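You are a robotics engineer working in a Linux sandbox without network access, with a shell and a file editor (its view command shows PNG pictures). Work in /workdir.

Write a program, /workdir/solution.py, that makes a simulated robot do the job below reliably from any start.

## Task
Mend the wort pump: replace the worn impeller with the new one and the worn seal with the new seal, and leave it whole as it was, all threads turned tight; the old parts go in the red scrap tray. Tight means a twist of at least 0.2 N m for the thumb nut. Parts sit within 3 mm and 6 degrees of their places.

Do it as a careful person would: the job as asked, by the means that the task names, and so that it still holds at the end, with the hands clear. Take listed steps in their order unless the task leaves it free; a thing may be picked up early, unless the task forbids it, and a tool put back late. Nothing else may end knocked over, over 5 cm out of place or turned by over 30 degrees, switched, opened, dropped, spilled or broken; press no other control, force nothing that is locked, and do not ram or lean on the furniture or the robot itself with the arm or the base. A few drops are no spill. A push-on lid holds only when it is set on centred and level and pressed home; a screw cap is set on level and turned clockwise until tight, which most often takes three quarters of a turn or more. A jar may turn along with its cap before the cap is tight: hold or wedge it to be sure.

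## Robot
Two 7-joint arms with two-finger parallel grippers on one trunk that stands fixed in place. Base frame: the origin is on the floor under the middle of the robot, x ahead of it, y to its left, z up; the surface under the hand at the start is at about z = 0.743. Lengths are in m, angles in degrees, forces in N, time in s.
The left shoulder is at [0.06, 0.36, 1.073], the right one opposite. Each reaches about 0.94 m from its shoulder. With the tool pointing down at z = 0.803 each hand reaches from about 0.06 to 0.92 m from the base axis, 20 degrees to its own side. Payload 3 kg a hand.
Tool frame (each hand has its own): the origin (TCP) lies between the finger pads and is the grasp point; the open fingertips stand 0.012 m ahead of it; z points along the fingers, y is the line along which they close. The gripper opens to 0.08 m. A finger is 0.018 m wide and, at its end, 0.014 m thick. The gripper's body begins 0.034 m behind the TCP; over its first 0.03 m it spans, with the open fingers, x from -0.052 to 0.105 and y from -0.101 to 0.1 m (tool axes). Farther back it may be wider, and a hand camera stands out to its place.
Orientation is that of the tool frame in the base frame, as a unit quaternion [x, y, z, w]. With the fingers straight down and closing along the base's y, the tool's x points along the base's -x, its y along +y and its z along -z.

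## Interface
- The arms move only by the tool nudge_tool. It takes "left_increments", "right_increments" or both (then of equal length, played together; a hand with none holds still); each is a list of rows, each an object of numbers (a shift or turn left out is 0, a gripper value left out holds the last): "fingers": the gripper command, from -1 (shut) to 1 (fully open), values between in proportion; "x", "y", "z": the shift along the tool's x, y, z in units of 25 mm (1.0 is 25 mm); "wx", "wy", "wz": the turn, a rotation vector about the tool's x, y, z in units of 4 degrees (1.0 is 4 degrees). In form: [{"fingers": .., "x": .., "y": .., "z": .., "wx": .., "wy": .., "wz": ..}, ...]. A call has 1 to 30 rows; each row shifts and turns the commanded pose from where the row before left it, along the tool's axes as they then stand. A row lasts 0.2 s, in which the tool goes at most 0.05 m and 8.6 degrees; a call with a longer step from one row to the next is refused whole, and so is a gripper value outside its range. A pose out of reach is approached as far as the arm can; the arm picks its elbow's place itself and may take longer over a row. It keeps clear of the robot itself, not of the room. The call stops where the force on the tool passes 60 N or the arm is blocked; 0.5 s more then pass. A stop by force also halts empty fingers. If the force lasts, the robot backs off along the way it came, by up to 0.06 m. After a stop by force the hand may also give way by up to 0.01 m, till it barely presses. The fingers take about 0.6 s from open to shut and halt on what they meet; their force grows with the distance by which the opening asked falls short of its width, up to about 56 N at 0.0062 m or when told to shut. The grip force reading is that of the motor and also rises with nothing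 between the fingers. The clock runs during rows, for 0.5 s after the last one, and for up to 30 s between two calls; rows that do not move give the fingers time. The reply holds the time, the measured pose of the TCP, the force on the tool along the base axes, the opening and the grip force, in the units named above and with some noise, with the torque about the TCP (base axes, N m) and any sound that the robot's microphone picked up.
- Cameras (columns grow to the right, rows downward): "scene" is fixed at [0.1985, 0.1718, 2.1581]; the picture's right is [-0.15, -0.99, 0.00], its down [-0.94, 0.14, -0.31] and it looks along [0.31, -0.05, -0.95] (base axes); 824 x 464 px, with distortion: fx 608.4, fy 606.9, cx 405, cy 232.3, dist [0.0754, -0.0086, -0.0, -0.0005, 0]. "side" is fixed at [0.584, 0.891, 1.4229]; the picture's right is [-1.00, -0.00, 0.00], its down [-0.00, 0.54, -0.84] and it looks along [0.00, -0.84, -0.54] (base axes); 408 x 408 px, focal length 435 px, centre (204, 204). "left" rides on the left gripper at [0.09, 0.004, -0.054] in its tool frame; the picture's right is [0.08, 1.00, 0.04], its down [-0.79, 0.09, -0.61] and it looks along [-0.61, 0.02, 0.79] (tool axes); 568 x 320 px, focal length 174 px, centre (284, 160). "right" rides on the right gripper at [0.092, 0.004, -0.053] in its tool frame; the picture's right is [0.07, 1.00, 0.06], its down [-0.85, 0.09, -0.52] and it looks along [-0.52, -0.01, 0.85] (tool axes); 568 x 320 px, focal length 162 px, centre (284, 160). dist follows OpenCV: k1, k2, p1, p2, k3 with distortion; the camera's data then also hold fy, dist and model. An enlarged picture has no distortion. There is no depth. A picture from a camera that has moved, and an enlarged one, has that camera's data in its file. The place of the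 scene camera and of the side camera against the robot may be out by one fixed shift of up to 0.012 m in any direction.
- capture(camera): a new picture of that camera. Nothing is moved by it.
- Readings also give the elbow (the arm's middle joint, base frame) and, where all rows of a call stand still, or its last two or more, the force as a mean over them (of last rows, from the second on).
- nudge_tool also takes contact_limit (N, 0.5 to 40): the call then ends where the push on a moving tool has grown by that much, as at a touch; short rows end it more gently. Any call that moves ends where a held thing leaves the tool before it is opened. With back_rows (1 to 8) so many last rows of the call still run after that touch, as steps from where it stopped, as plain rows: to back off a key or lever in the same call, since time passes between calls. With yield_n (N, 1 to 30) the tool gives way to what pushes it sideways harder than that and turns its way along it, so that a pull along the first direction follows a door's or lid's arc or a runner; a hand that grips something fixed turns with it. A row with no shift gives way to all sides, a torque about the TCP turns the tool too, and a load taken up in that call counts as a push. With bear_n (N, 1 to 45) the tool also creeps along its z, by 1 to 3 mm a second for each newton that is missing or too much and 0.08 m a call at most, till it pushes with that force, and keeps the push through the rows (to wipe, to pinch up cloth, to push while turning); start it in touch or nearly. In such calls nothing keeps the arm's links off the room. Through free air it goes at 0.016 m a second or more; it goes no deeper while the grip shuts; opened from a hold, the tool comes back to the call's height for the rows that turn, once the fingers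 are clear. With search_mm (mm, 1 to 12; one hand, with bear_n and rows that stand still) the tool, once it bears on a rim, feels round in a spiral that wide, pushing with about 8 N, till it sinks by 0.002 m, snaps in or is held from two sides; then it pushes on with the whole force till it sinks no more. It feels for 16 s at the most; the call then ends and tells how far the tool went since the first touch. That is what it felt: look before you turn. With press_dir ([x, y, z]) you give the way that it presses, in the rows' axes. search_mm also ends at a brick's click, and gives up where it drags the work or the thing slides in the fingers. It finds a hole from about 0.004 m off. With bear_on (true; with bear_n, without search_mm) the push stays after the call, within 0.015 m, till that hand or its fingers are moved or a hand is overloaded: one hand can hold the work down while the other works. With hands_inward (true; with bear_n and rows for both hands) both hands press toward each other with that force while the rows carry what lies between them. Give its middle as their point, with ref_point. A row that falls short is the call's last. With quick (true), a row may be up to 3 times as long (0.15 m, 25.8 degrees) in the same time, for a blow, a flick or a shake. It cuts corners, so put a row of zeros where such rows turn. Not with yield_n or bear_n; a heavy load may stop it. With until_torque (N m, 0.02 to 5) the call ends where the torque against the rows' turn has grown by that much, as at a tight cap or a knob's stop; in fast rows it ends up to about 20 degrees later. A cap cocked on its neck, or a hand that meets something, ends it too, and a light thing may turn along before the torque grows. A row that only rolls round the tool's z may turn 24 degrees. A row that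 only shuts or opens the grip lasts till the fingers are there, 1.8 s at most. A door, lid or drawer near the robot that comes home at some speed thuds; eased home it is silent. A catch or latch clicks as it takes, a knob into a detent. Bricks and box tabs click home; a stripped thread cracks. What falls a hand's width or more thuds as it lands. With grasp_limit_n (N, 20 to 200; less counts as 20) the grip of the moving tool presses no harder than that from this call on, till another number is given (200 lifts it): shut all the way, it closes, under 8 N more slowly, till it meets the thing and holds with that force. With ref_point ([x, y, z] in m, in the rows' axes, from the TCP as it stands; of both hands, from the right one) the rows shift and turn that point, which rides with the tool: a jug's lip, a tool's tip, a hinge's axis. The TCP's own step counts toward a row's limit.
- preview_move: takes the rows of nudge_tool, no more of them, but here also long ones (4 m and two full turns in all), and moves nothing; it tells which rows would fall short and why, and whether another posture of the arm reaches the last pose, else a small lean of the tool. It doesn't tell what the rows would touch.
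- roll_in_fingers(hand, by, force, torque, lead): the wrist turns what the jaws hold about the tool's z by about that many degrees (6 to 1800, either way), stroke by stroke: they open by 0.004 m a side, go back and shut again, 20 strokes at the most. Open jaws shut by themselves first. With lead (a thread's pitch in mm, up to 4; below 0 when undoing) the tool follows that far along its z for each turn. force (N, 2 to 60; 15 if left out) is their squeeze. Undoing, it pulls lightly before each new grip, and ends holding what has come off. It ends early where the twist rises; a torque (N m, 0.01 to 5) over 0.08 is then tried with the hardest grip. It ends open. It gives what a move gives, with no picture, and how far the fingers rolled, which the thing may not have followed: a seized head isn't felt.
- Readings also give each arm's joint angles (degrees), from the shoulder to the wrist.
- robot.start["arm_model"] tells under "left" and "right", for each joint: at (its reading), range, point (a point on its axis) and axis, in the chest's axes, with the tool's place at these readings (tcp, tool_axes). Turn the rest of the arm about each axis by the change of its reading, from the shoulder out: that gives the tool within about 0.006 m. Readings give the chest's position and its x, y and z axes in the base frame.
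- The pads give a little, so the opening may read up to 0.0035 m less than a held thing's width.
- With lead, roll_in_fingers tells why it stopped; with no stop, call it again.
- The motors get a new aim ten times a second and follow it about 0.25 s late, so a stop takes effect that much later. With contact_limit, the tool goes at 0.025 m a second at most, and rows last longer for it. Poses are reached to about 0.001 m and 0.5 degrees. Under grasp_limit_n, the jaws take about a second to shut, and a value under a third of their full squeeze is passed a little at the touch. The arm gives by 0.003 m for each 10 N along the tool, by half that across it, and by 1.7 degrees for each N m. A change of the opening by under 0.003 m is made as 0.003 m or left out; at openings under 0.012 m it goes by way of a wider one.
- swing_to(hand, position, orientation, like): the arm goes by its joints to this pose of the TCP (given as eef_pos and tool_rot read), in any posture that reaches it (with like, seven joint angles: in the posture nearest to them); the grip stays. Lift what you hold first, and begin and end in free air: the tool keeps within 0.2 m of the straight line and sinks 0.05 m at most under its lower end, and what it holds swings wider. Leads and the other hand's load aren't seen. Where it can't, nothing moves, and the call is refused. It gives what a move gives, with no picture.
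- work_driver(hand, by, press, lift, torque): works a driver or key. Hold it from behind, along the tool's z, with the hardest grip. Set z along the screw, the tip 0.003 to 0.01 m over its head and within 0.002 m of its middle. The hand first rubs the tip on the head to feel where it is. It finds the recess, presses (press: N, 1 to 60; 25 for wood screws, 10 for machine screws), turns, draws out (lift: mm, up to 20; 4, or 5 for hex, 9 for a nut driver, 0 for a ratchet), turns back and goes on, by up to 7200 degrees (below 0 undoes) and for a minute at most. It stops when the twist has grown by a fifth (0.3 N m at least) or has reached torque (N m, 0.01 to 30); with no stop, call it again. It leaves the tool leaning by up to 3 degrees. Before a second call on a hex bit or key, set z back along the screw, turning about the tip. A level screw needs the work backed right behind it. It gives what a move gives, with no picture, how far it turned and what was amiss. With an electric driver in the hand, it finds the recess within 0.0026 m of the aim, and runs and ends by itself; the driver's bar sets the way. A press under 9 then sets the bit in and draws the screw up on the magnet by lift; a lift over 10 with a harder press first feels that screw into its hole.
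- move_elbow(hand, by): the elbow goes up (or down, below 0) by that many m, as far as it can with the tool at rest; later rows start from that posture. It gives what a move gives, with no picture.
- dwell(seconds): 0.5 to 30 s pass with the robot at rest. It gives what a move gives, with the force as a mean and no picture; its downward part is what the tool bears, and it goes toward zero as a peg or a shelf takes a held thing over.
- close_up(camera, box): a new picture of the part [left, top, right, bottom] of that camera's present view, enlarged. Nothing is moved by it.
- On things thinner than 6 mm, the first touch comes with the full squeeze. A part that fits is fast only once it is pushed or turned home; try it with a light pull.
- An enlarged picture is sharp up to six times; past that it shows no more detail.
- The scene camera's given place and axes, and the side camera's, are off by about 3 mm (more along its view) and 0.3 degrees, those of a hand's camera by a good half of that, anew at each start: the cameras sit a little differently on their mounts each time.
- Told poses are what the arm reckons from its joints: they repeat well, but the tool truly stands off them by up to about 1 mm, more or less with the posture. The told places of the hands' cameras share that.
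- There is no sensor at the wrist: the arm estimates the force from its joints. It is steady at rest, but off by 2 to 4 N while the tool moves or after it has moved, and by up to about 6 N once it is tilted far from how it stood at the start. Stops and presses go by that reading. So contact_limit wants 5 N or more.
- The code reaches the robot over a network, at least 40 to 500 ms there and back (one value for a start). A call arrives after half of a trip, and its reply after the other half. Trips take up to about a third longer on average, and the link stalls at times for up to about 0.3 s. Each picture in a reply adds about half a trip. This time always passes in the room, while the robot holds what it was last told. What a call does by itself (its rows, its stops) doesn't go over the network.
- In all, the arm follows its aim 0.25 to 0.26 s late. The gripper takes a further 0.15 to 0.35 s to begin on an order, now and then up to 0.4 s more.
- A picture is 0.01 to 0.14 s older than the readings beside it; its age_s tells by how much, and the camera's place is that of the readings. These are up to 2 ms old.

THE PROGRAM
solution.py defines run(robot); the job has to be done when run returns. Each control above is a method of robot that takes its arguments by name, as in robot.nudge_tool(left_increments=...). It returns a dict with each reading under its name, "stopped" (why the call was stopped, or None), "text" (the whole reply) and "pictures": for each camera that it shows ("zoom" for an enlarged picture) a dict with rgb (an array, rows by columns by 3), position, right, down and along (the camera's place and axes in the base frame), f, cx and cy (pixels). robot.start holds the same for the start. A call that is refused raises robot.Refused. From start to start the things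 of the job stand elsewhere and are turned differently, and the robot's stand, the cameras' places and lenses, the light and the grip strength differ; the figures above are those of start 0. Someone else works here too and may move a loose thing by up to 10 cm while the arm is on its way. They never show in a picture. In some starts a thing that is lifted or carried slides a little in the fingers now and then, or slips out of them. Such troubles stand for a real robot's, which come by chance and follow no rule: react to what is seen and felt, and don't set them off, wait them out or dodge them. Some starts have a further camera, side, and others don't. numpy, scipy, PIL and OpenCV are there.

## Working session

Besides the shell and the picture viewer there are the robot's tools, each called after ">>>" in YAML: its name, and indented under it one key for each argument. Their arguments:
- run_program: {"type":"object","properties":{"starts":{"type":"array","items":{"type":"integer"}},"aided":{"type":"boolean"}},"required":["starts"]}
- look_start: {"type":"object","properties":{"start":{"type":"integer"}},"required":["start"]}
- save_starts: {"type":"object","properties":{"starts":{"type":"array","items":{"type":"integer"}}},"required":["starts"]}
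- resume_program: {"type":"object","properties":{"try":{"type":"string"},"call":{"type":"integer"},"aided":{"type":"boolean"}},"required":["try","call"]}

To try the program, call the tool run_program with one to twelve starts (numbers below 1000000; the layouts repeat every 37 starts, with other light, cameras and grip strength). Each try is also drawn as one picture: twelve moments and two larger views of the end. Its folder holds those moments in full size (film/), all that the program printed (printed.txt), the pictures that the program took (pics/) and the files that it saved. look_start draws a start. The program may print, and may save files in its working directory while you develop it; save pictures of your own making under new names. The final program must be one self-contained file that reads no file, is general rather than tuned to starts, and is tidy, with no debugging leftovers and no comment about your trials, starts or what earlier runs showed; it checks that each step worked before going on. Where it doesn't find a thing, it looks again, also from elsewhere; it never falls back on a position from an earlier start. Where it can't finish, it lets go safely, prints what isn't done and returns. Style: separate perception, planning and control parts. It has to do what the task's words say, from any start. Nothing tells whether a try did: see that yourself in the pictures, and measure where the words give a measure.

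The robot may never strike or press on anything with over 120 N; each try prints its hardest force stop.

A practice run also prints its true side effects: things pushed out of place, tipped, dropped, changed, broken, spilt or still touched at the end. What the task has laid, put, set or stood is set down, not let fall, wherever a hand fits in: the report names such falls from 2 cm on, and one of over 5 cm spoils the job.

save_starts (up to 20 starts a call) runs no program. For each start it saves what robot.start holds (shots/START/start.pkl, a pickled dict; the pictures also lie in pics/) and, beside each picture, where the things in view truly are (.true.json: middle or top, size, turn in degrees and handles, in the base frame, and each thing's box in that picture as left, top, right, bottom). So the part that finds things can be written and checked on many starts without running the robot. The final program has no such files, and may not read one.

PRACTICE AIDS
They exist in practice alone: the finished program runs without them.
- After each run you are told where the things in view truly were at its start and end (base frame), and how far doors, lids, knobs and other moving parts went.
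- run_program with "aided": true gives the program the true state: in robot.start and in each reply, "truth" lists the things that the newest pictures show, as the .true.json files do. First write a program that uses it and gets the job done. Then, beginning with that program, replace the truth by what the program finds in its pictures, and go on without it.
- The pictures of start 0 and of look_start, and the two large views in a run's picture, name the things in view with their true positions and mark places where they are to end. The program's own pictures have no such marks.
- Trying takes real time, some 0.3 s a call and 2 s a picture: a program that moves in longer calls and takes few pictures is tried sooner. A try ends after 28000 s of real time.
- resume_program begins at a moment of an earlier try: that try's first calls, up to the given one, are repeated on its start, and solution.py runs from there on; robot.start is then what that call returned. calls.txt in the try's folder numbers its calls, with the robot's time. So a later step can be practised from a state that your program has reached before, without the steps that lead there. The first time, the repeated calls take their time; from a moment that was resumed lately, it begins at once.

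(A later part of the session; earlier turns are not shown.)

```bash
cd /workdir && cat src/3_plan.py
```

```text
# ======================================================================================================
# Planning
# ======================================================================================================

UPPER_ARM, FOREARM, ARM_SPAN, WRIST_BACK, WRIST_ASIDE = 0.327, 0.393, 0.713, 0.207, 0.088
YAW_RANGE = {'left': (-190, 100), 'right': (-100, 190)}     # from the bearing of the hand off its shoulder

# The hand as balls (x, y, z, radius) in its tool frame: palm, plug, camera with its bracket, and neck.
HAND_BALLS = np.array([(x, y, -0.052, 0.018) for x in (-0.008, 0.008) for y in np.linspace(-0.084, 0.084, 9)]
                      + [(-0.032, 0, -0.075, 0.02), (0.089, 0, -0.062, 0.027), (0.05, 0, -0.085, 0.02),
                         (0, 0, -0.13, 0.055), (0, 0, -0.2, 0.06)])

Strokes = namedtuple('Strokes', 'reach lean low high')


class Bench:
    """What is known of the table and the things on it. Obstacles are posts: upright cylinders (x, y, top, radius)."""

    def __init__(self, pump, tray, parts, spots, clutter):
        self.pump, self.tray, self.parts = pump, tray, parts
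        self.spots = spots          # places on the table, well inside its edges
        self.clutter = clutter      # posts of the things that are no part of the job

    @property
    def table_z(self):
        return self.pump.foot[2]

    def posts(self, *without):
        pump, tray = self.pump, self.tray
        posts = [(*pump.axis(FLANGE_Z), FLANGE_R * pump.scale), (*pump.axis(0.012), PLATE_R * pump.scale)]
        posts += [(*top, 0.003) for top in (pump.axis(PIN_Z), *pump.studs(STUD_Z))]
        along, across = (tray.length / 2 - 0.003) * heading(tray.yaw), (tray.width / 2 - 0.003) * heading(tray.yaw + 90)
        for wall, run in ((along, across), (-along, across), (across, along), (-across, along)):
            posts += [(*at(tray.middle + wall + share * run, self.table_z + TRAY_H), 0.004)
                      for share in np.linspace(-1, 1, 15)]
        for part in self.parts:
            if part not in without and part.kind is COVER:
                posts += [(*part.top, INLET_R * part.scale), (*part.top - 0.036 * part.scale * UP, part.radius)]
            elif part not in without:
                posts.append((*part.top, part.radius))
        return np.vstack([posts, self.clutter])


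class Hold:
    """How a part sits in a hand: its top and axes in the tool frame, and the hand's lean that sets it upright."""

    def __init__(self, part, pos, tool, seen=None):
        self.part, self.top, self.axes = part, (part.top - pos) @ tool, tool.T @ part.axes
        self.seen = seen        # the top and axes as the hand's camera sees them
        lean = np.degrees(np.arctan2(-self.axes[0, 2], -self.axes[2, 2]))
        self.lean = lean if abs(lean) > 1.5 else 0.0
        upright = tool_axes(Pose(pos, 0.0, self.lean)) @ self.axes
        self.turn = bearing(upright[:, 0])      # the part's yaw less the hand's
        self.depth = part.height * upright[2, 2] + part.radius * np.hypot(*upright[:2, 2])      # top to lowest point

    def pose_for(self, top, yaw):
        """The hand pose with this yaw that holds the part upright with its top there."""
        pose = Pose(top, yaw, self.lean)
        return shifted(pose, -tool_axes(pose) @ self.top)

    def placed(self, pos, tool):
        """The part's top and axes with the hand there."""
        return pos + tool @ self.top, tool @ self.axes

    def balls(self, pose):
        """Balls round the part's lower rim."""
        top, axes = self.placed(pose.pos, tool_axes(pose))
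        rim = (self.part.radius - 0.005) * heading(np.arange(0, 360, 30)) - (self.part.height - 0.005) * UP
        return np.column_stack([top + rim @ axes.T, np.full(len(rim), 0.005)])


class Reach:
    """Where one arm can go and what room it takes."""

    def __init__(self, side, shoulder):
        self.side, self.shoulder = side, shoulder

    def wrist(self, pose):
        along = tool_axes(pose)[:, 2]
        neck = pose.pos - WRIST_BACK * along
        inward = self.shoulder - neck
        return neck + WRIST_ASIDE * unit(inward - (inward @ along) * along)

    def _arm_angles(self, pose):
        """With the elbow up: the arm's bearing and the slopes of upper arm and forearm."""
        offset = self.wrist(pose) - self.shoulder
        length = min(np.linalg.norm(offset), ARM_SPAN)
        slope = np.arctan2(offset[2], np.hypot(*offset[:2]))
        bends = [np.arccos((near ** 2 + length ** 2 - far ** 2) / (2 * near * length))
                 for near, far in ((UPPER_ARM, FOREARM), (FOREARM, UPPER_ARM))]
        return bearing(offset), slope + bends[0], slope - bends[1]

    def _elbow_and_wrist(self, turn, *slopes):
        limbs = [length * (np.cos(slope) * heading(turn) + np.sin(slope) * UP)
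                 for length, slope in zip((UPPER_ARM, FOREARM), slopes)]
        return self.shoulder + np.cumsum(limbs, axis=0)

    def posture(self, pose):
        """Joint angles near those that reach the pose with the elbow up and the upper arm not twisted."""
        turn, upper, fore = self._arm_angles(pose)
        upper, fore, mirror = np.degrees(upper), np.degrees(fore), np.sign(self.shoulder[1])
        return [-mirror * turn, 75 - upper, 0, upper - fore + 27, 0, fore + 78, mirror * (pose.yaw - turn)]

    def slack(self, pose):
        """How much farther the arm could stretch."""
        return ARM_SPAN - np.linalg.norm(self.wrist(pose) - self.shoulder)

    def yaws(self, point, period, phase=0.0):
        """The yaws, whole periods from phase, that the wrist can take at this point."""
        low, high = bearing(point - self.shoulder) + np.array(YAW_RANGE[self.side])
        return np.arange(low + (phase - low) % period, high, period)

    def strain(self, pose):
        """From 0 with the wrist in the middle of its turn to 1 at either end."""
        low, high = YAW_RANGE[self.side]
        return abs(2 * (pose.yaw - bearing(pose.pos - self.shoulder)) - low - high) / (high - low)

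    def nearest(self, pose):
        """The pose drawn level toward the shoulder until it is in reach."""
        return shifted(pose, 1.05 * min(self.slack(pose), 0) * heading(bearing(pose.pos - self.shoulder)))

    def balls(self, pose, opening=None, hold=None):
        """The hand and forearm as balls in the base frame; with the fingers if an opening is given, and with the load."""
        local = HAND_BALLS
        if opening is not None:
            finger = np.array([(-0.003, 0.0075, 0.004, 0.008), (0.003, 0.0075, 0.004, 0.008), (0, 0.008, -0.006, 0.009),
                               (0, 0.016, -0.022, 0.012)]) + [0, opening / 2, 0, 0]
            local = np.vstack([local, finger, finger * [1, -1, 1, 1]])
        elbow, wrist = self._elbow_and_wrist(*self._arm_angles(pose))
        bulge = wrist + 0.075 * heading(bearing(wrist - self.shoulder) + 90)
        balls = [np.column_stack([pose.pos + local[:, :3] @ tool_axes(pose).T, local[:, 3]]),
                 [(*point, 0.06) for point in (bulge, *np.linspace(wrist, elbow - 0.06 * UP, 5))]]
        return np.vstack(balls + ([hold.balls(pose)] if hold else []))

    def sweep(self, start, end):
        """The poses that the hand passes while the joints turn evenly from one pose to the other."""
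        poses = line(start, end, 0.02, 12)
        angles = np.linspace(self._arm_angles(start), self._arm_angles(end), len(poses) + 1)[1:]
        return [shifted(pose, self._elbow_and_wrist(*between)[1] - self.wrist(pose)) for pose, between in zip(poses, angles)]

    def rest(self):
        """A pose beside the work, out of the scene camera's way."""
        return Pose(self.shoulder + [0.22, 0.24 * np.sign(self.shoulder[1]), 0.05], 0.0, 0.0)


def gap(balls, posts):
    """The least distance between any ball and any post; below 0 where they overlap."""
    out = apart(balls[:, None], posts) - posts[:, 3]
    up = balls[:, None, 2] - posts[:, 2]
    distance = np.where((out > 0) & (up > 0), np.hypot(out, up), np.maximum(out, up))
    return float((distance - balls[:, None, 3]).min())


def best_pose(reach, poses, posts, opening, hold=None, cost=None, least=0.002):
    """Of the poses in reach and at least so clear of the posts, the one with fair room and least cost; else None."""
    cost = cost or reach.strain
    rated = [(gap(reach.balls(pose, opening, hold), posts), cost(pose), pose) for pose in poses if reach.slack(pose) >= 0]
    rated = [(min(room, 0.02) - 0.01 * price, pose) for room, price, pose in rated if room > least and price < np.inf]
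    return max(rated, key=lambda entry: entry[0])[1] if rated else None


def plan_path(reach, start, goal, bench, hold=None):
    """The corners of a way up, across and down, no higher than is needed to clear everything."""
    posts = bench.posts(hold and hold.part)
    hang = max(FINGERTIP, hold.depth + hold.top[2] if hold else 0)
    lowest = bench.table_z + 0.09 + hang if apart(start.pos, goal.pos) > 0.03 else max(start.pos[2], goal.pos[2])
    if apart(start.pos, goal.pos) < 0.005 and abs(start.yaw - goal.yaw) < 5:
        return [raised(pose, lowest - pose.pos[2]) for pose in (start, goal)] + [goal]
    for z in np.arange(lowest, max(lowest, bench.table_z + 0.27 + hang) + 0.01, 0.01):
        over = [reach.nearest(raised(pose, max(z - pose.pos[2], 0))) for pose in (start, goal)]
        if all(gap(reach.balls(pose, 0.06, hold), posts) > 0.02 for pose in [over[0]] + reach.sweep(*over)):
            break
    return over + [goal]


def opening_for(part):
    return part.grip_width + (0.018 if part.kind in (NUT, COVER) else 0.015)


def wall_grip(seal, yaw, quarter, lean):
    """The pose with the seal's wall between the fingertips, on the side a quarter turn from the hand's yaw."""
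    out = unit(np.cross(seal.axes[:, 2], heading(yaw + quarter - 90)))
    return Pose(seal.top + (seal.radius - seal.grip_width / 2) * out - seal.grip_depth * UP, yaw, lean)


def grip_poses(reach, part, lean):
    """The ways to take an upright part: a seal by its wall, an impeller by two vane tips, the others by the top."""
    point = part.top - part.grip_depth * UP
    if part.kind is SEAL:
        return [wall_grip(part, yaw, quarter, lean) for yaw in reach.yaws(point, 15) for quarter in (-90, 90)]
    period, phase = (60, part.yaw + 90) if part.kind is IMPELLER else (15, part.yaw)
    return [Pose(point, yaw, lean) for yaw in reach.yaws(point, period, phase)]


def plan_grip(reaches, part, bench, lean=0, cost=None):
    """Which arm takes a part, and how: with this lean if it can be, and by the first arm if that can."""
    posts = bench.posts(part)
    for least, more, reach in product((0.007, 0.002), (0, 12, 22, 32, 42), reaches):
        poses = [pose for tried in {lean + more, lean - more} for pose in grip_poses(reach, part, tried)]
        pose = best_pose(reach, poses, posts, opening_for(part), cost=cost, least=least)
        if pose:
            return reach, pose
    raise Trouble(f'no hand can get at the {part.name}')


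def amend_grip(reach, part, bench, grip):
    """The grip most like the planned one, now that the part has been seen from near; else None."""
    return best_pose(reach, grip_poses(reach, part, grip.lean), bench.posts(part), opening_for(part), least=0,
                     cost=lambda pose: abs(pose.yaw - grip.yaw) / 20 + apart(pose.pos, grip.pos) / 0.01)


def plan_perched_grip(reach, seal, bench):
    """How to take a seal that hangs aslant on the spigot: where its wall is above that, beside the pin; else None."""
    floor = bench.pump.axis(SPIGOT_Z)[2] + FINGERTIP + 0.0012
    poses = [wall_grip(seal, yaw, quarter, 0.0) for yaw in reach.yaws(seal.top, 4) for quarter in (-90, 90)]
    poses = [raised(pose, max(floor - pose.pos[2], -0.003)) for pose in poses if pose.pos[2] > floor + 0.001]
    return best_pose(reach, poses, bench.posts(seal), opening_for(seal), cost=lambda pose: 0.1 * reach.strain(pose),
                     least=-0.002)


def plan_spots(reaches, part, bench):
    """Roomy places on the table, near the pump, where all these arms can easily take the part; the best first."""
    posts = bench.posts(part)
    room = (apart(bench.spots[:, None], posts) - posts[:, 3] - 0.04 * (posts[:, 2] > bench.table_z + 0.08)).min(axis=1)
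    distance = np.array([apart(bench.spots, reach.shoulder) for reach in reaches])
    slack = np.minimum(ARM_SPAN + WRIST_ASIDE - 0.01 - distance, distance - 0.28).min(axis=0)
    merit = np.minimum(room - part.radius, 0.075) + 0.5 * np.minimum(slack, 0.1) - 0.15 * apart(bench.spots, bench.pump.foot)
    fit = (room > part.radius + 0.015) & (slack > 0.04)
    return [at(spot, bench.table_z) for spot in bench.spots[fit][distinct_best(merit[fit], bench.spots[fit], 6, 0.04)]]


def plan_set_down(reach, hold, yaw, places, bench):
    """The hand pose that stands the held part on one of these places, with little turning from this yaw; else None."""
    poses = [hold.pose_for(place + hold.depth * UP, turned) for place in places for turned in reach.yaws(place, 15, yaw)]
    return best_pose(reach, poses, bench.posts(hold.part), opening_for(hold.part), hold,
                     cost=lambda pose: abs(pose.yaw - yaw) / 360 + 0.3 * reach.strain(pose), least=0.005)


def tray_places(tray):
    """Places in either half of the tray."""
    return [tray.middle + along * tray.length * heading(tray.yaw) + across * heading(tray.yaw + 90)
            for along in (-0.22, 0.22) for across in (0, -0.009, 0.009)]


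def in_tray(part, tray):
    inside = np.abs((part.middle - tray.middle) @ about_z(tray.yaw))[:2] + part.radius
    return bool(np.all(inside < [tray.length / 2, tray.width / 2]))


def plan_strokes(reaches, top, posts, leans=(0, 4, -4, 7, -7, 10, -10, 13, -13, 16, -16)):
    """The arm, its lean, and the lowest and highest yaw for turning a nut whose top is here."""
    options = []
    for lean, reach in product(leans, reaches):
        yaws = reach.yaws(top, 5)
        runs, count = ndimage.label([reach.slack(Pose(top + 0.02 * UP, yaw, lean)) >= 0
                                     and gap(reach.balls(Pose(top, yaw, lean)), posts) > 0.005 for yaw in yaws])
        spans = [yaws[runs == run + 1] for run in range(count)]
        options += [(np.ptp(span) - 5 * abs(lean), Strokes(reach, lean, span[0], span[-1])) for span in spans if len(span) > 9]
        if any(merit > 170 for merit, _ in options):
            break
    if not options:
        raise Trouble('a nut is out of reach')
    return max(options, key=lambda option: option[0])[1]
```

```bash
cd /workdir && cat src/2a_view.py src/2b_parts.py
```

```text
# ======================================================================================================
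# Perception
# ======================================================================================================

# Weights on log red, green and blue: in these tones the wanted things stand out dark.
GREY, RED, NOT_BLUE = np.array([0.35, 0.45, 0.2]), np.array([0.7, 0.3, 0.0]), np.array([1.0, 0.0, -1.0])
# Brightness and, stressed, the two colour differences: for edges that may show in any of them.
ANY_TONE = np.array([GREY, [1.5, -1.5, 0], [0.6, 0.6, -1.2]]).T


class View:
    """A picture with its camera's geometry. hand is the TCP, tool axes and opening of the hand that took it."""

    def __init__(self, picture, error=0.0, hand=None):
        self.rgb = np.asarray(picture['rgb'], np.float32)
        self.place = np.asarray(picture['position']) + error
        self.axes = np.array([picture['right'], picture['down'], picture['along']])
        self.focal = np.array([picture['f'], picture.get('fy', picture['f'])])
        self.centre = np.array([picture['cx'], picture['cy']]) - 0.5
        self.dist = np.array(picture.get('dist', np.zeros(5)), float)
        self.hand = hand

    def depth(self, points):
        return (points - self.place) @ self.axes[2]

    def pixel_size(self, point):
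        return max(self.depth(point), 0.02) / self.focal[0]

    def pixels(self, points):
        local = (points - self.place) @ self.axes.T
        flat = local[..., :2] / np.maximum(local[..., 2:], 1e-3)
        if self.dist.any():
            k1, k2, p1, p2, k3 = self.dist
            r2 = np.minimum((flat * flat).sum(axis=-1, keepdims=True), 1.5)
            flat = flat * (1 + k1 * r2 + k2 * r2 ** 2 + k3 * r2 ** 3 + 2 * flat @ [[p2], [p1]]) + r2 * [p2, p1]
        return flat * self.focal + self.centre

    def at_height(self, point, z):
        """Where the line of sight through the point has this height."""
        return self.place + (point - self.place) * (z - self.place[2]) / (point[2] - self.place[2])

    @cached_property
    def tones(self):
        """Log colours: their differences do not depend on the light."""
        return np.log(cv2.GaussianBlur(self.rgb, (0, 0), 0.9) + 12)

    @cached_property
    def slopes(self):
        smooth, level = (cv2.GaussianBlur(self.rgb, (0, 0), blur) for blur in (0.9, 4))
        return [np.gradient(smooth, axis=axis) / (level + 20) for axis in (1, 0)]

    @cached_property
    def clear(self):
        """1 where the picture is not covered by the hand's own fingers or palm."""
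        mask = np.ones(self.rgb.shape[:2], np.float32)
        if self.hand:
            pos, axes, opening = self.hand
            blocks = [[(x, y, -0.034) for x in (-0.2, 0.022) for y in (-0.11, 0.11)]]
            for outline in (((0, 0.012), (0.015, 0.012), (0, -0.007), (0.016, -0.007)),
                            ((0.002, -0.007), (0.016, -0.007), (0.012, -0.034), (0.033, -0.034))):
                blocks += [[(x, sign * (opening / 2 + y), z) for x in (-0.01, 0.01) for y, z in outline]
                           for sign in (-1, 1)]
            for block in blocks:
                corners = self.pixels(pos + np.array(block) @ axes.T)
                cv2.fillConvexPoly(mask, cv2.convexHull(np.round(corners).astype(np.int32)), 0)
        return cv2.erode(mask, np.ones((5, 5), np.uint8), borderValue=0)

    def shows(self, points):
        return sample(self.clear, self.pixels(points)) > 0.5


def sample(image, pixels):
    """The image's values at these pixel coordinates."""
    grid = np.atleast_2d(pixels).astype(np.float32)
    values = cv2.remap(image, grid.reshape(-1, *grid.shape[-2:]), None, cv2.INTER_LINEAR, borderMode=cv2.BORDER_REPLICATE)
    return values.reshape(pixels.shape[:-1] + image.shape[2:])


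def level_grid(middle, reach, step):
    """Points on a level square, or with two reaches an oblong, round the middle."""
    x, y = (np.arange(-half, half + step / 2, step) for half in np.broadcast_to(reach, 2))
    return middle + np.stack(np.broadcast_arrays(x[:, None], y, 0.0), axis=-1)


# ---- Edges. Each has a point, a direction along the edge and one toward its lighter side (zero if not known).

def arc(radius, z, lighter=0, start=0, span=360, middle=0.0):
    """A level arc; lighter is 1 if the outside is the lighter, -1 if the inside is."""
    count = int(max(np.radians(span) * radius / 0.0015, span / 15, 1))
    angles = start + span * (np.arange(count) + 0.5) / count
    return np.stack([middle + radius * heading(angles) + z * UP, heading(angles + 90), lighter * heading(angles)], axis=1)


def straight(a, b, lighter=(0, 0, 0), step=0.0015):
    a, b = np.array(a, float), np.array(b, float)
    count = int(max(np.linalg.norm(b - a) / step, 1))
    points = a + (b - a) * ((np.arange(count) + 0.5) / count)[:, None]
    return np.stack(np.broadcast_arrays(points, unit(b - a), np.array(lighter, float)), axis=1)


def cylinder(radius, top, bottom, eye, lighter=0):
    """The outline of an upright cylinder as seen from the eye."""
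    toward, half = bearing(eye), np.degrees(np.arccos(min(radius / np.hypot(*eye[:2]), 0.99)))
    near, far = (toward - half, 2 * half), (toward + half, 360 - 2 * half)
    sides = [straight(radius * out + top * UP, radius * out + bottom * UP, lighter * out)
             for out in heading(toward + np.array([-half, half]))]
    return np.vstack([arc(radius, top, lighter, *(far if eye[2] > top else near)),
                      arc(radius, bottom, lighter, *(near if eye[2] > bottom else far))] + sides)


def unhidden(edges, eye, radius, heights):
    """The edges that are not behind level discs of this radius at these heights."""
    for z in heights:
        share = (z - edges[:, 0, 2]) / (eye[2] - edges[:, 0, 2])
        crossing = edges[:, 0] + share[:, None] * (eye - edges[:, 0])
        edges = edges[(share < 1e-6) | (share > 1) | (apart(crossing, (0, 0)) > radius + 0.001)]
    return edges


def carried(edges, pos, axes):
    """Edges given in a frame, in the base frame."""
    return edges @ axes.T + np.array([pos, np.zeros(3), np.zeros(3)])


def contrast(view, outline, tone, pos, axes, shifts):
    """How well an outline, roughly placed, shows at each of these shifts; 1 at best."""
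    edges = carried(outline((view.place - pos) @ axes), pos, axes)
    edges = edges[::max(len(edges) // max(40, 20000 // len(shifts)), 1)]
    across = unit(np.cross(edges[:, 1], edges[:, 0] - view.place)) * max(0.0011, view.pixel_size(pos))
    side = np.sign((across * edges[:, 2]).sum(axis=1))
    one, other = (view.pixels(edges[:, 0] + sign * across + shifts[:, None]) for sign in (1, -1))
    step = sample(view.tones, one) - sample(view.tones, other)
    step = np.where(side, side * (step @ tone), np.linalg.norm(step @ ANY_TONE, axis=-1) - 0.1)
    return (np.tanh(step / 0.2) * sample(view.clear, one)).mean(axis=1)


def match_edges(view, edges, tone, reach):
    """The best edge in the picture within reach (pixels) of each: its pixel, normal, weight and distance."""
    pixel = view.pixels(edges[:, 0])
    along, lighter = (view.pixels(edges[:, 0] + 1e-4 * edges[:, i]) - pixel for i in (1, 2))
    normal = unit(along[:, ::-1] * [1, -1] + 1e-12)
    side = np.sign((lighter * normal).sum(axis=1))[:, None]
    offsets = np.arange(-reach - 0.5, reach + 0.6, 0.25)
    probes = pixel[:, None] + offsets[:, None] * normal[:, None]
    slope = sum(sample(view.slopes[i], probes) * normal[:, i, None, None] for i in (0, 1))
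    strength = np.where(side, side * (slope @ tone), np.linalg.norm(slope @ ANY_TONE, axis=-1))
    peaks = (strength[:, 1:-1] >= strength[:, 2:]) & (strength[:, 1:-1] > strength[:, :-2])
    merit = peaks * strength[:, 1:-1] * (1 - 0.5 * (offsets[1:-1] / reach) ** 2)
    distance = offsets[1:-1][merit.argmax(axis=1)]
    weight = np.clip((merit.max(axis=1) - 0.008) / 0.025, 0, 1) * view.shows(edges[:, 0])
    return pixel + distance[:, None] * normal, normal, weight, np.abs(distance)


def fit_frame(views, outline, tone, pos, axes, spread, reach, basis=np.eye(3)):
    """Move a frame so that its edges lie on those in the pictures.

    outline(eye) gives the edges seen from that place, both in the frame. spread is how far the frame may be off:
    three shifts and three turns, along the basis. Returns the frame and the share of its edges that was found.
    """
    spread = np.concatenate([spread[:3], np.radians(spread[3:])])
    change = np.zeros(6)

    def frame(change):
        shift, turn = (change * spread).reshape(2, 3) @ basis.T
        return pos + shift, Rotation.from_rotvec(turn).as_matrix() @ axes

    def matches(reach):
        here, turned = frame(change)
        for view in views:
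            edges = outline((view.place - here) @ turned)
            reach_px = max(reach / view.pixel_size(here), 2)
            yield (view, edges[:, 0], reach_px) + match_edges(view, carried(edges, here, turned), tone, reach_px)

    def misfit(change, found):
        here, turned = frame(change)
        errors = [0.3 * change]
        for view, points, reach_px, pixel, normal, weight, _ in found:
            off = ((view.pixels(here + points @ turned.T) - pixel) * normal).sum(axis=1) / (0.3 * reach_px)
            errors.append(np.sign(off) * np.sqrt(weight * np.log1p(off * off)))
        return np.concatenate(errors)

    for step_reach in np.geomspace(reach, 0.0006, 5):
        change = least_squares(misfit, change, args=(list(matches(step_reach)),), method='lm', xtol=1e-4).x
    here, turned = frame(change)
    found = seen = 0
    for view, points, _, _, _, weight, distance in matches(0.002):
        found += (weight * (distance < max(0.0005 / view.pixel_size(here), 1.3))).sum()
        seen += max(view.shows(here + points @ turned.T).sum(), 0.7 * len(points))
    return here, turned, found / seen


# ---- Outlines of the parts at scale 1, from the middle of their tops: the round edges and those that show the yaw.

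def knob_edges(eye):
    """Seen from low down, the far edge is that of the knob's smaller top face."""
    edges = cylinder(0.0138, -0.002, -0.0137, eye, 1)
    if eye[2] > np.hypot(*eye[:2]):
        return edges
    return np.vstack([edges[edges[:, 0, 2] < -0.0021], arc(0.0122, 0, 1, bearing(eye) + 110, 140)])


def nut_edges(eye):
    return [knob_edges(eye), unhidden(cylinder(0.0075, -0.018, -0.0412, eye), eye, 0.0138, (-0.002, -0.0137))], []


def cover_edges(eye):
    hole = STUD_CIRCLE * heading(0.0)
    lug = np.vstack([arc(0.0032, -0.058, middle=hole), arc(0.0092, -0.058, 0, -120, 240, hole)]
                    + [straight((0.031, y, -0.058), (0.045, y, -0.058)) for y in (-0.008, 0.008)])
    flank = 0.008 * unit(np.cross(heading(0.0), eye + 0.0465 * UP))
    limbs = np.vstack([carried(lug, np.zeros(3), about_z(angle)) for angle in STUD_ANGLES]
                      + [straight(side + (0.032, 0, -0.0465), side + (0.07, 0, -0.0465)) for side in (flank, -flank)])
    body, limbs = (unhidden(edges, eye, INLET_R, np.linspace(0, -0.035, 8))
                   for edges in (arc(0.0302, -0.0357), unhidden(limbs, eye, 0.03, np.linspace(-0.0357, -0.06, 6))))
    return [arc(BORE_R, 0, 1), body[::2]], [limbs]


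def impeller_edges(eye):
    spine = np.array([(0.0065, 0, 0), (0.0115, 0.0006, 0), (0.0165, 0.0036, 0), (0.0202, 0.0092, 0)]) @ about_z(23)
    vane = np.vstack([straight(a + 0.0011 * out, b + 0.0011 * out, -out) for a, b in zip(spine, spine[1:])
                      for out in heading(bearing(b - a) + np.array([-90, 90]))])
    shank = unhidden(cylinder(0.0161, -0.0115, -0.0402, eye), eye, 0.0226, (-0.01, -0.0115))
    return ([arc(0.0032, 0.003, 1), arc(0.0065, 0.003, -1), cylinder(0.0226, -0.01, -0.0115, eye)[::2], shank[::2]],
            [carried(vane, np.zeros(3), about_z(angle)) for angle in range(0, 360, 60)])


def seal_edges(eye):
    return [cylinder(0.030, -0.0007, -0.0043, eye, 1), arc(0.0252, -0.0007, -1, bearing(eye) - 85, 170),
            arc(0.0252, -0.0043, -1, bearing(eye) + 95, 170)], []


def finger_edges(opening):
    """Where the black pads meet the light fingers, in the tool frame."""
    seams = [((0.0111, 0.008, -0.004), (0.0106, 0.0081, 0.009)), ((0.0079, 0.0067, -0.0071), (-0.0061, 0.0067, -0.0071))]
    return np.vstack([straight(*[(x, 0.0003 + sign * (opening / 2 + y), z) for x, y, z in seam], (0, sign, 0), 0.0007)
                      for seam in seams for sign in (-1, 1)])


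EDGES = {NUT: nut_edges, COVER: cover_edges, IMPELLER: impeller_edges, SEAL: seal_edges}
YAWS = {NUT: [0], COVER: np.arange(0, 360, 2), IMPELLER: np.arange(0, 60, 4), SEAL: [0]}

Sighting = namedtuple('Sighting', 'top axes support')


def scaled(outline, scale):
    return lambda eye: outline(eye / scale) * np.array([[scale], [1], [1]])


def outline_of(part, round_only=False):
    def outline(eye):
        round_edges, others = EDGES[part.kind](eye)
        return np.vstack(round_edges + ([] if round_only else others))
    return scaled(outline, part.scale)


def tone_of(part):
    return NOT_BLUE if part.name == 'new seal' else RED


def box_of_shifts(reaches, step):
    ticks = [step * np.arange(-round(reach / step), round(reach / step) + 1) for reach in reaches]
    return np.stack(np.meshgrid(*ticks), axis=-1).reshape(-1, 3)


def distinct_best(scores, points, count, spacing):
    """The indices of the highest scores whose points lie apart."""
    chosen = []
    for index in np.argsort(scores)[::-1]:
        if np.all(np.linalg.norm(points[chosen] - points[index], axis=1) >= spacing):
            chosen.append(index)
        if len(chosen) == count:
            break
    return chosen


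def find_part(view, part, stances, shifts, spread, basis=np.eye(3), any_yaw=True):
    """Sightings of the part from among these stances (top, axes), each tried at these shifts; the best first."""
    rough, whole, tone = outline_of(part, any_yaw), outline_of(part), tone_of(part)
    guesses = []
    for top, axes in stances:
        scores = contrast(view, rough, tone, top, axes, shifts)
        guesses += [(scores[i], top + shifts[i], axes) for i in distinct_best(scores, shifts, 2, 0.005)]
    sightings = []
    keys = np.array([[*top, *0.03 * axes[:, 2]] for _, top, axes in guesses])
    for _, top, axes in (guesses[i] for i in distinct_best([guess[0] for guess in guesses], keys, 4, 0.005)):
        if any_yaw:
            nudges = box_of_shifts((0.001, 0.001, 0), 0.001)
            axes = max((axes @ about_z(yaw) for yaw in YAWS[part.kind]),
                       key=lambda turned: contrast(view, whole, tone, top, turned, nudges).max())
        sightings.append(Sighting(*fit_frame([view], whole, tone, top, axes, spread, 0.002, basis)))
    return sorted(sightings, key=lambda sighting: -sighting.support)


def find_upright(view, part, top, reach):
    """Sightings of the part standing with its top at this height, within reach of this point."""
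    tile = min(reach, max(0.03, view.depth(top) / 20))
    middles = top + box_of_shifts((reach - tile / 2, reach - tile / 2, 0), 2 * tile)
    stances = [(middle, np.eye(3)) for middle in middles if view.shows(middle + box_of_shifts((tile, tile, 0), tile)).any()]
    return find_part(view, part, stances, box_of_shifts((tile, tile, 0), 0.0015), (0.003, 0.003, 0, 0, 0, 3))


def find_ring(view, part, top):
    """Sightings of a seal that lies near this point, level or aslant."""
    slants = [np.eye(3)] + [about(way, tilt) for way in heading(np.arange(0, 360, 30)) for tilt in (12, 24)]
    return find_part(view, part, [(top, axes) for axes in slants], box_of_shifts((0.024, 0.024, 0.009), 0.003),
                     (0.004, 0.004, 0.004, 10, 10, 0), any_yaw=False)


def find_held(view, part, top, axes):
    """Sightings of a part between the fingers, where it may have slid or swung from this place."""
    pos, tool, _ = view.hand
    swings = [about(tool[:, 1], angle) for angle in range(-30, 31, 6)]
    spread = (0.003, 0.003, 0.003, 8, 8, 0) if part.kind is SEAL else (0.003, 0.0003, 0.003, 0, 5, 2)
    return find_part(view, part, [(pos + swing @ (top - pos), swing @ axes) for swing in swings],
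                     box_of_shifts((0.009, 0, 0.009), 0.001) @ tool.T, spread, tool, any_yaw=False)


def camera_error(view):
    """How far a hand's camera truly sits from its told place, in tool axes, judged by the open fingers; or None."""
    pos, axes, opening = view.hand
    view.hand = None
    shifts = box_of_shifts((0.007,) * 3, 0.001)
    shift = shifts[contrast(view, lambda eye: finger_edges(opening), GREY, pos, axes, shifts).argmax()]
    seen, _, support = fit_frame([view], lambda eye: finger_edges(opening), GREY, pos + shift, axes,
                                 (0.005, 0.005, 0.005, 0, 0, 0), 0.0015)
    return (pos - seen) @ axes if support > 0.75 else None


# ---- The pump, the tray and the table.

def pump_from(knobs):
    """The pump whose studs lie nearest to these three knobs, the knobs in the studs' order, and the misfit."""
    studs = (STUD_CIRCLE * heading(STUD_ANGLES)) @ [1, 1j, 0]
    fits = []
    for order in permutations(knobs):
        places = np.array(order) @ [1, 1j, 0]
        turn, middle = np.polyfit(studs, places, 1)
        foot = np.array([middle.real, middle.imag, np.mean(order, axis=0)[2] - NUT_SEATED_Z * abs(turn)])
        fits.append((Pump(foot, abs(turn), np.angle(turn, deg=True)), order, np.abs(middle + turn * studs - places).max()))
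    return min(fits, key=lambda fit: fit[2])


def head_outline(pump):
    """The knobs and the inlet of the closed pump, from the top of the inlet."""
    def outline(eye):
        knobs = STUD_CIRCLE * heading(STUD_ANGLES) + (NUT_SEATED_Z - COVER_Z) * UP
        return np.vstack([arc(BORE_R, 0, 1)] + [carried(knob_edges(eye - knob), knob, np.eye(3)) for knob in knobs])
    return scaled(outline, pump.scale)


def pump_candidates(view):
    """Pumps that three dark knobs round a dark bore suggest, the likeliest first."""
    step = 0.002
    grid = level_grid(at(WORK_MIDDLE, ROUGH_TABLE_Z + NUT_SEATED_Z - 0.007), WORK_REACH, step)
    slope = np.array(np.gradient(sample(view.tones @ RED, view.pixels(grid)))) * view.shows(grid)
    slope /= np.hypot(*slope) + 0.04

    def roundness(radius):
        return sum(np.roll(way[0] * slope[0] + way[1] * slope[1], -np.round(radius / step * way[:2]).astype(int), (0, 1))
                   for way in heading(np.arange(0, 360, 15))) / 24

    knob, bore, places = roundness(NUT.radius), roundness(BORE_R).ravel(), grid.reshape(-1, 3)
    scales, outlets = (values.ravel() for values in np.meshgrid(np.arange(0.86, 1.15, 0.02), np.arange(-180, 180, 1.5)))
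    studs = STUD_CIRCLE * scales[:, None, None] * heading(outlets[:, None] + STUD_ANGLES)
    found = []
    for index in distinct_best(bore, places, 60, 0.01):
        inlet = view.at_height(places[index], ROUGH_TABLE_Z + COVER_Z)
        scores = sample(knob, (inlet + studs - grid[0, 0])[..., 1::-1] / step)
        scores = scores.sum(axis=1) + scores.min(axis=1) + bore[index]
        best = scores.argmax()
        found.append((scores[best], Pump(inlet - COVER_Z * scales[best] * UP, scales[best], outlets[best])))
    return [pump for _, pump in sorted(found, key=lambda entry: -entry[0])[:3]]


def measure_pump(views, pump, reach, depth):
    """The pump and the tops of its nuts, from a guess that may be off by reach, and by depth in height; or None."""
    def fit(outline, guess, reach):
        shifts = box_of_shifts((reach, reach, min(reach, depth)), 0.002)
        scores = sum(contrast(view, outline, RED, guess, np.eye(3), shifts) for view in views)
        spread = (0.003, 0.003, depth, 0, 0, 0)
        return Sighting(*fit_frame(views, outline, RED, guess + shifts[scores.argmax()], np.eye(3), spread, 0.002))

    knobs = pump.studs(NUT_SEATED_Z)
    for step_reach in (reach, 0.004):
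        seen = [fit(scaled(knob_edges, pump.scale), knob, step_reach) for knob in knobs]
        pump, knobs, misfit = pump_from([sighting.top for sighting in seen])
    inlet = fit(outline_of(Part('cover', COVER, pump.scale), True), pump.axis(COVER_Z), 0.002)
    if misfit > 0.0015 or np.mean([sighting.support for sighting in seen + [inlet]]) < 0.45:
        return None
    return Pump(at(pump.foot, inlet.top[2] - COVER_Z * pump.scale), pump.scale, pump.outlet), list(knobs)


def fixed_camera_error(view, rough, pump):
    """How far the camera that saw the rough pump in this view sits from its told place."""
    seen, _, _ = fit_frame([view], head_outline(pump), RED, rough.axis(COVER_Z), about_z(pump.outlet),
                           (0.005, 0.005, 0.005, 0, 0, 1), 0.003)
    return pump.axis(COVER_Z) - seen


def hues(view, pump):
    """The picture's two colour differences, red to green and green to blue, less those of the table round the pump."""
    tones = cv2.GaussianBlur(view.tones, (0, 0), 0.7)
    hue = tones[..., :2] - tones[..., 1:]
    around = level_grid(pump.foot - [0.1, 0, 0], (0.18, 0.45), 0.01)
    return hue - np.median(sample(hue, view.pixels(around))[view.shows(around)], axis=0)


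def find_tray(view, pump, known=None):
    """The red tray, or None. If it is known from before, a part of it is enough."""
    step = 0.003
    grid = level_grid(at(WORK_MIDDLE, pump.foot[2]), WORK_REACH, step)
    redness = hues(view, pump)[..., 0]
    shown = view.shows(grid) & view.shows(grid + TRAY_H * UP)
    redness = shown * np.minimum(*(sample(redness, view.pixels(grid + z * UP)) for z in (0.003, TRAY_H)))
    level = ndimage.minimum_filter(redness, 12).max()
    blobs, count = ndimage.label(ndimage.binary_opening(redness > max(0.55 * level, 0.15), np.ones((3, 3))))
    if not count:
        return None
    red = blobs == np.bincount(blobs[blobs > 0]).argmax()
    if known:
        votes, best = np.where(red, 1, -0.3 * shown).astype(np.float32), []
        patch = level_grid(np.zeros(3), 0.129, step)
        for yaw in known.yaw + np.arange(-90, 90, 3):
            inside = np.all(np.abs(patch @ about_z(yaw))[..., :2] < [known.length / 2, known.width / 2], axis=-1)
            scores = cv2.filter2D(votes, -1, inside / inside.sum(), borderType=cv2.BORDER_CONSTANT)
            scores -= 0.3 * apart(grid, known.middle) + 0.001 * abs(yaw - known.yaw)
            best.append((scores.max(), yaw, grid.reshape(-1, 3)[scores.argmax()]))
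        score, yaw, middle = max(best, key=lambda entry: entry[0])
        return known._replace(middle=middle + TRAY_FLOOR * UP, yaw=yaw) if score > 0.45 else None
    middle, sides, yaw = cv2.minAreaRect(grid[red][:, :2].astype(np.float32))
    if not (0.08 < min(sides) and max(sides) < 0.25 and red.sum() * step ** 2 > 0.8 * sides[0] * sides[1]):
        return None
    return Tray(at(middle, pump.foot[2] + TRAY_FLOOR), yaw + 90 * (sides[1] > sides[0]), max(sides), min(sides))


def map_table(views, pump, known):
    """Places well inside the table's edges, and posts (x, y, top, radius) for whatever stands on it besides the known.

    Space is empty where any camera sees the table's wood through it.
    """
    step, heights = 0.015, np.arange(0, 0.3, 0.015)
    grid = level_grid(at(WORK_MIDDLE, pump.foot[2]), WORK_REACH, step)
    space = grid[:, :, None] + heights[:, None] * UP
    empty = np.zeros(space.shape[:3], bool)
    for view in views:
        hue = hues(view, pump)
        wood = (np.abs(hue[..., 0]) < 0.11) & (hue.sum(axis=-1) > -0.15) & (view.tones[..., 0] > np.log(50))
        empty |= view.shows(space) & (sample(ndimage.uniform_filter(wood.astype(np.float32), 4), view.pixels(space)) > 0.9)
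    patches, _ = ndimage.label(ndimage.binary_opening(empty[:, :, 0]))
    bare = patches == np.bincount(patches[patches > 0]).argmax()
    table = cv2.fillConvexPoly(np.zeros(bare.shape, np.uint8), cv2.convexHull(np.argwhere(bare.T).astype(np.int32)), 1)
    inside = ndimage.distance_transform_edt(np.pad(table, 1))[1:-1, 1:-1] * step
    tops = np.where(empty.any(axis=2), heights[empty.argmax(axis=2)], heights[-1])
    tops = np.minimum(tops, 0.07 + 3 * step * ndimage.distance_transform_edt(tops > 0))
    standing = ndimage.binary_opening((tops > 0) & (inside > 0.02), np.ones((2, 2)))
    hidden = np.zeros(bare.shape, bool)
    for *top, radius in known:
        shade = np.linspace(top, views[0].at_height(np.array(top), pump.foot[2]), 5)
        hidden |= apart(grid[:, :, None], shade).min(axis=2) < radius + 0.025
    standing &= ~hidden
    posts = np.column_stack([grid[standing] + tops[standing, None] * UP, np.full(standing.sum(), 0.6 * step)])
    return grid[bare & (inside > 0.11)], posts
```

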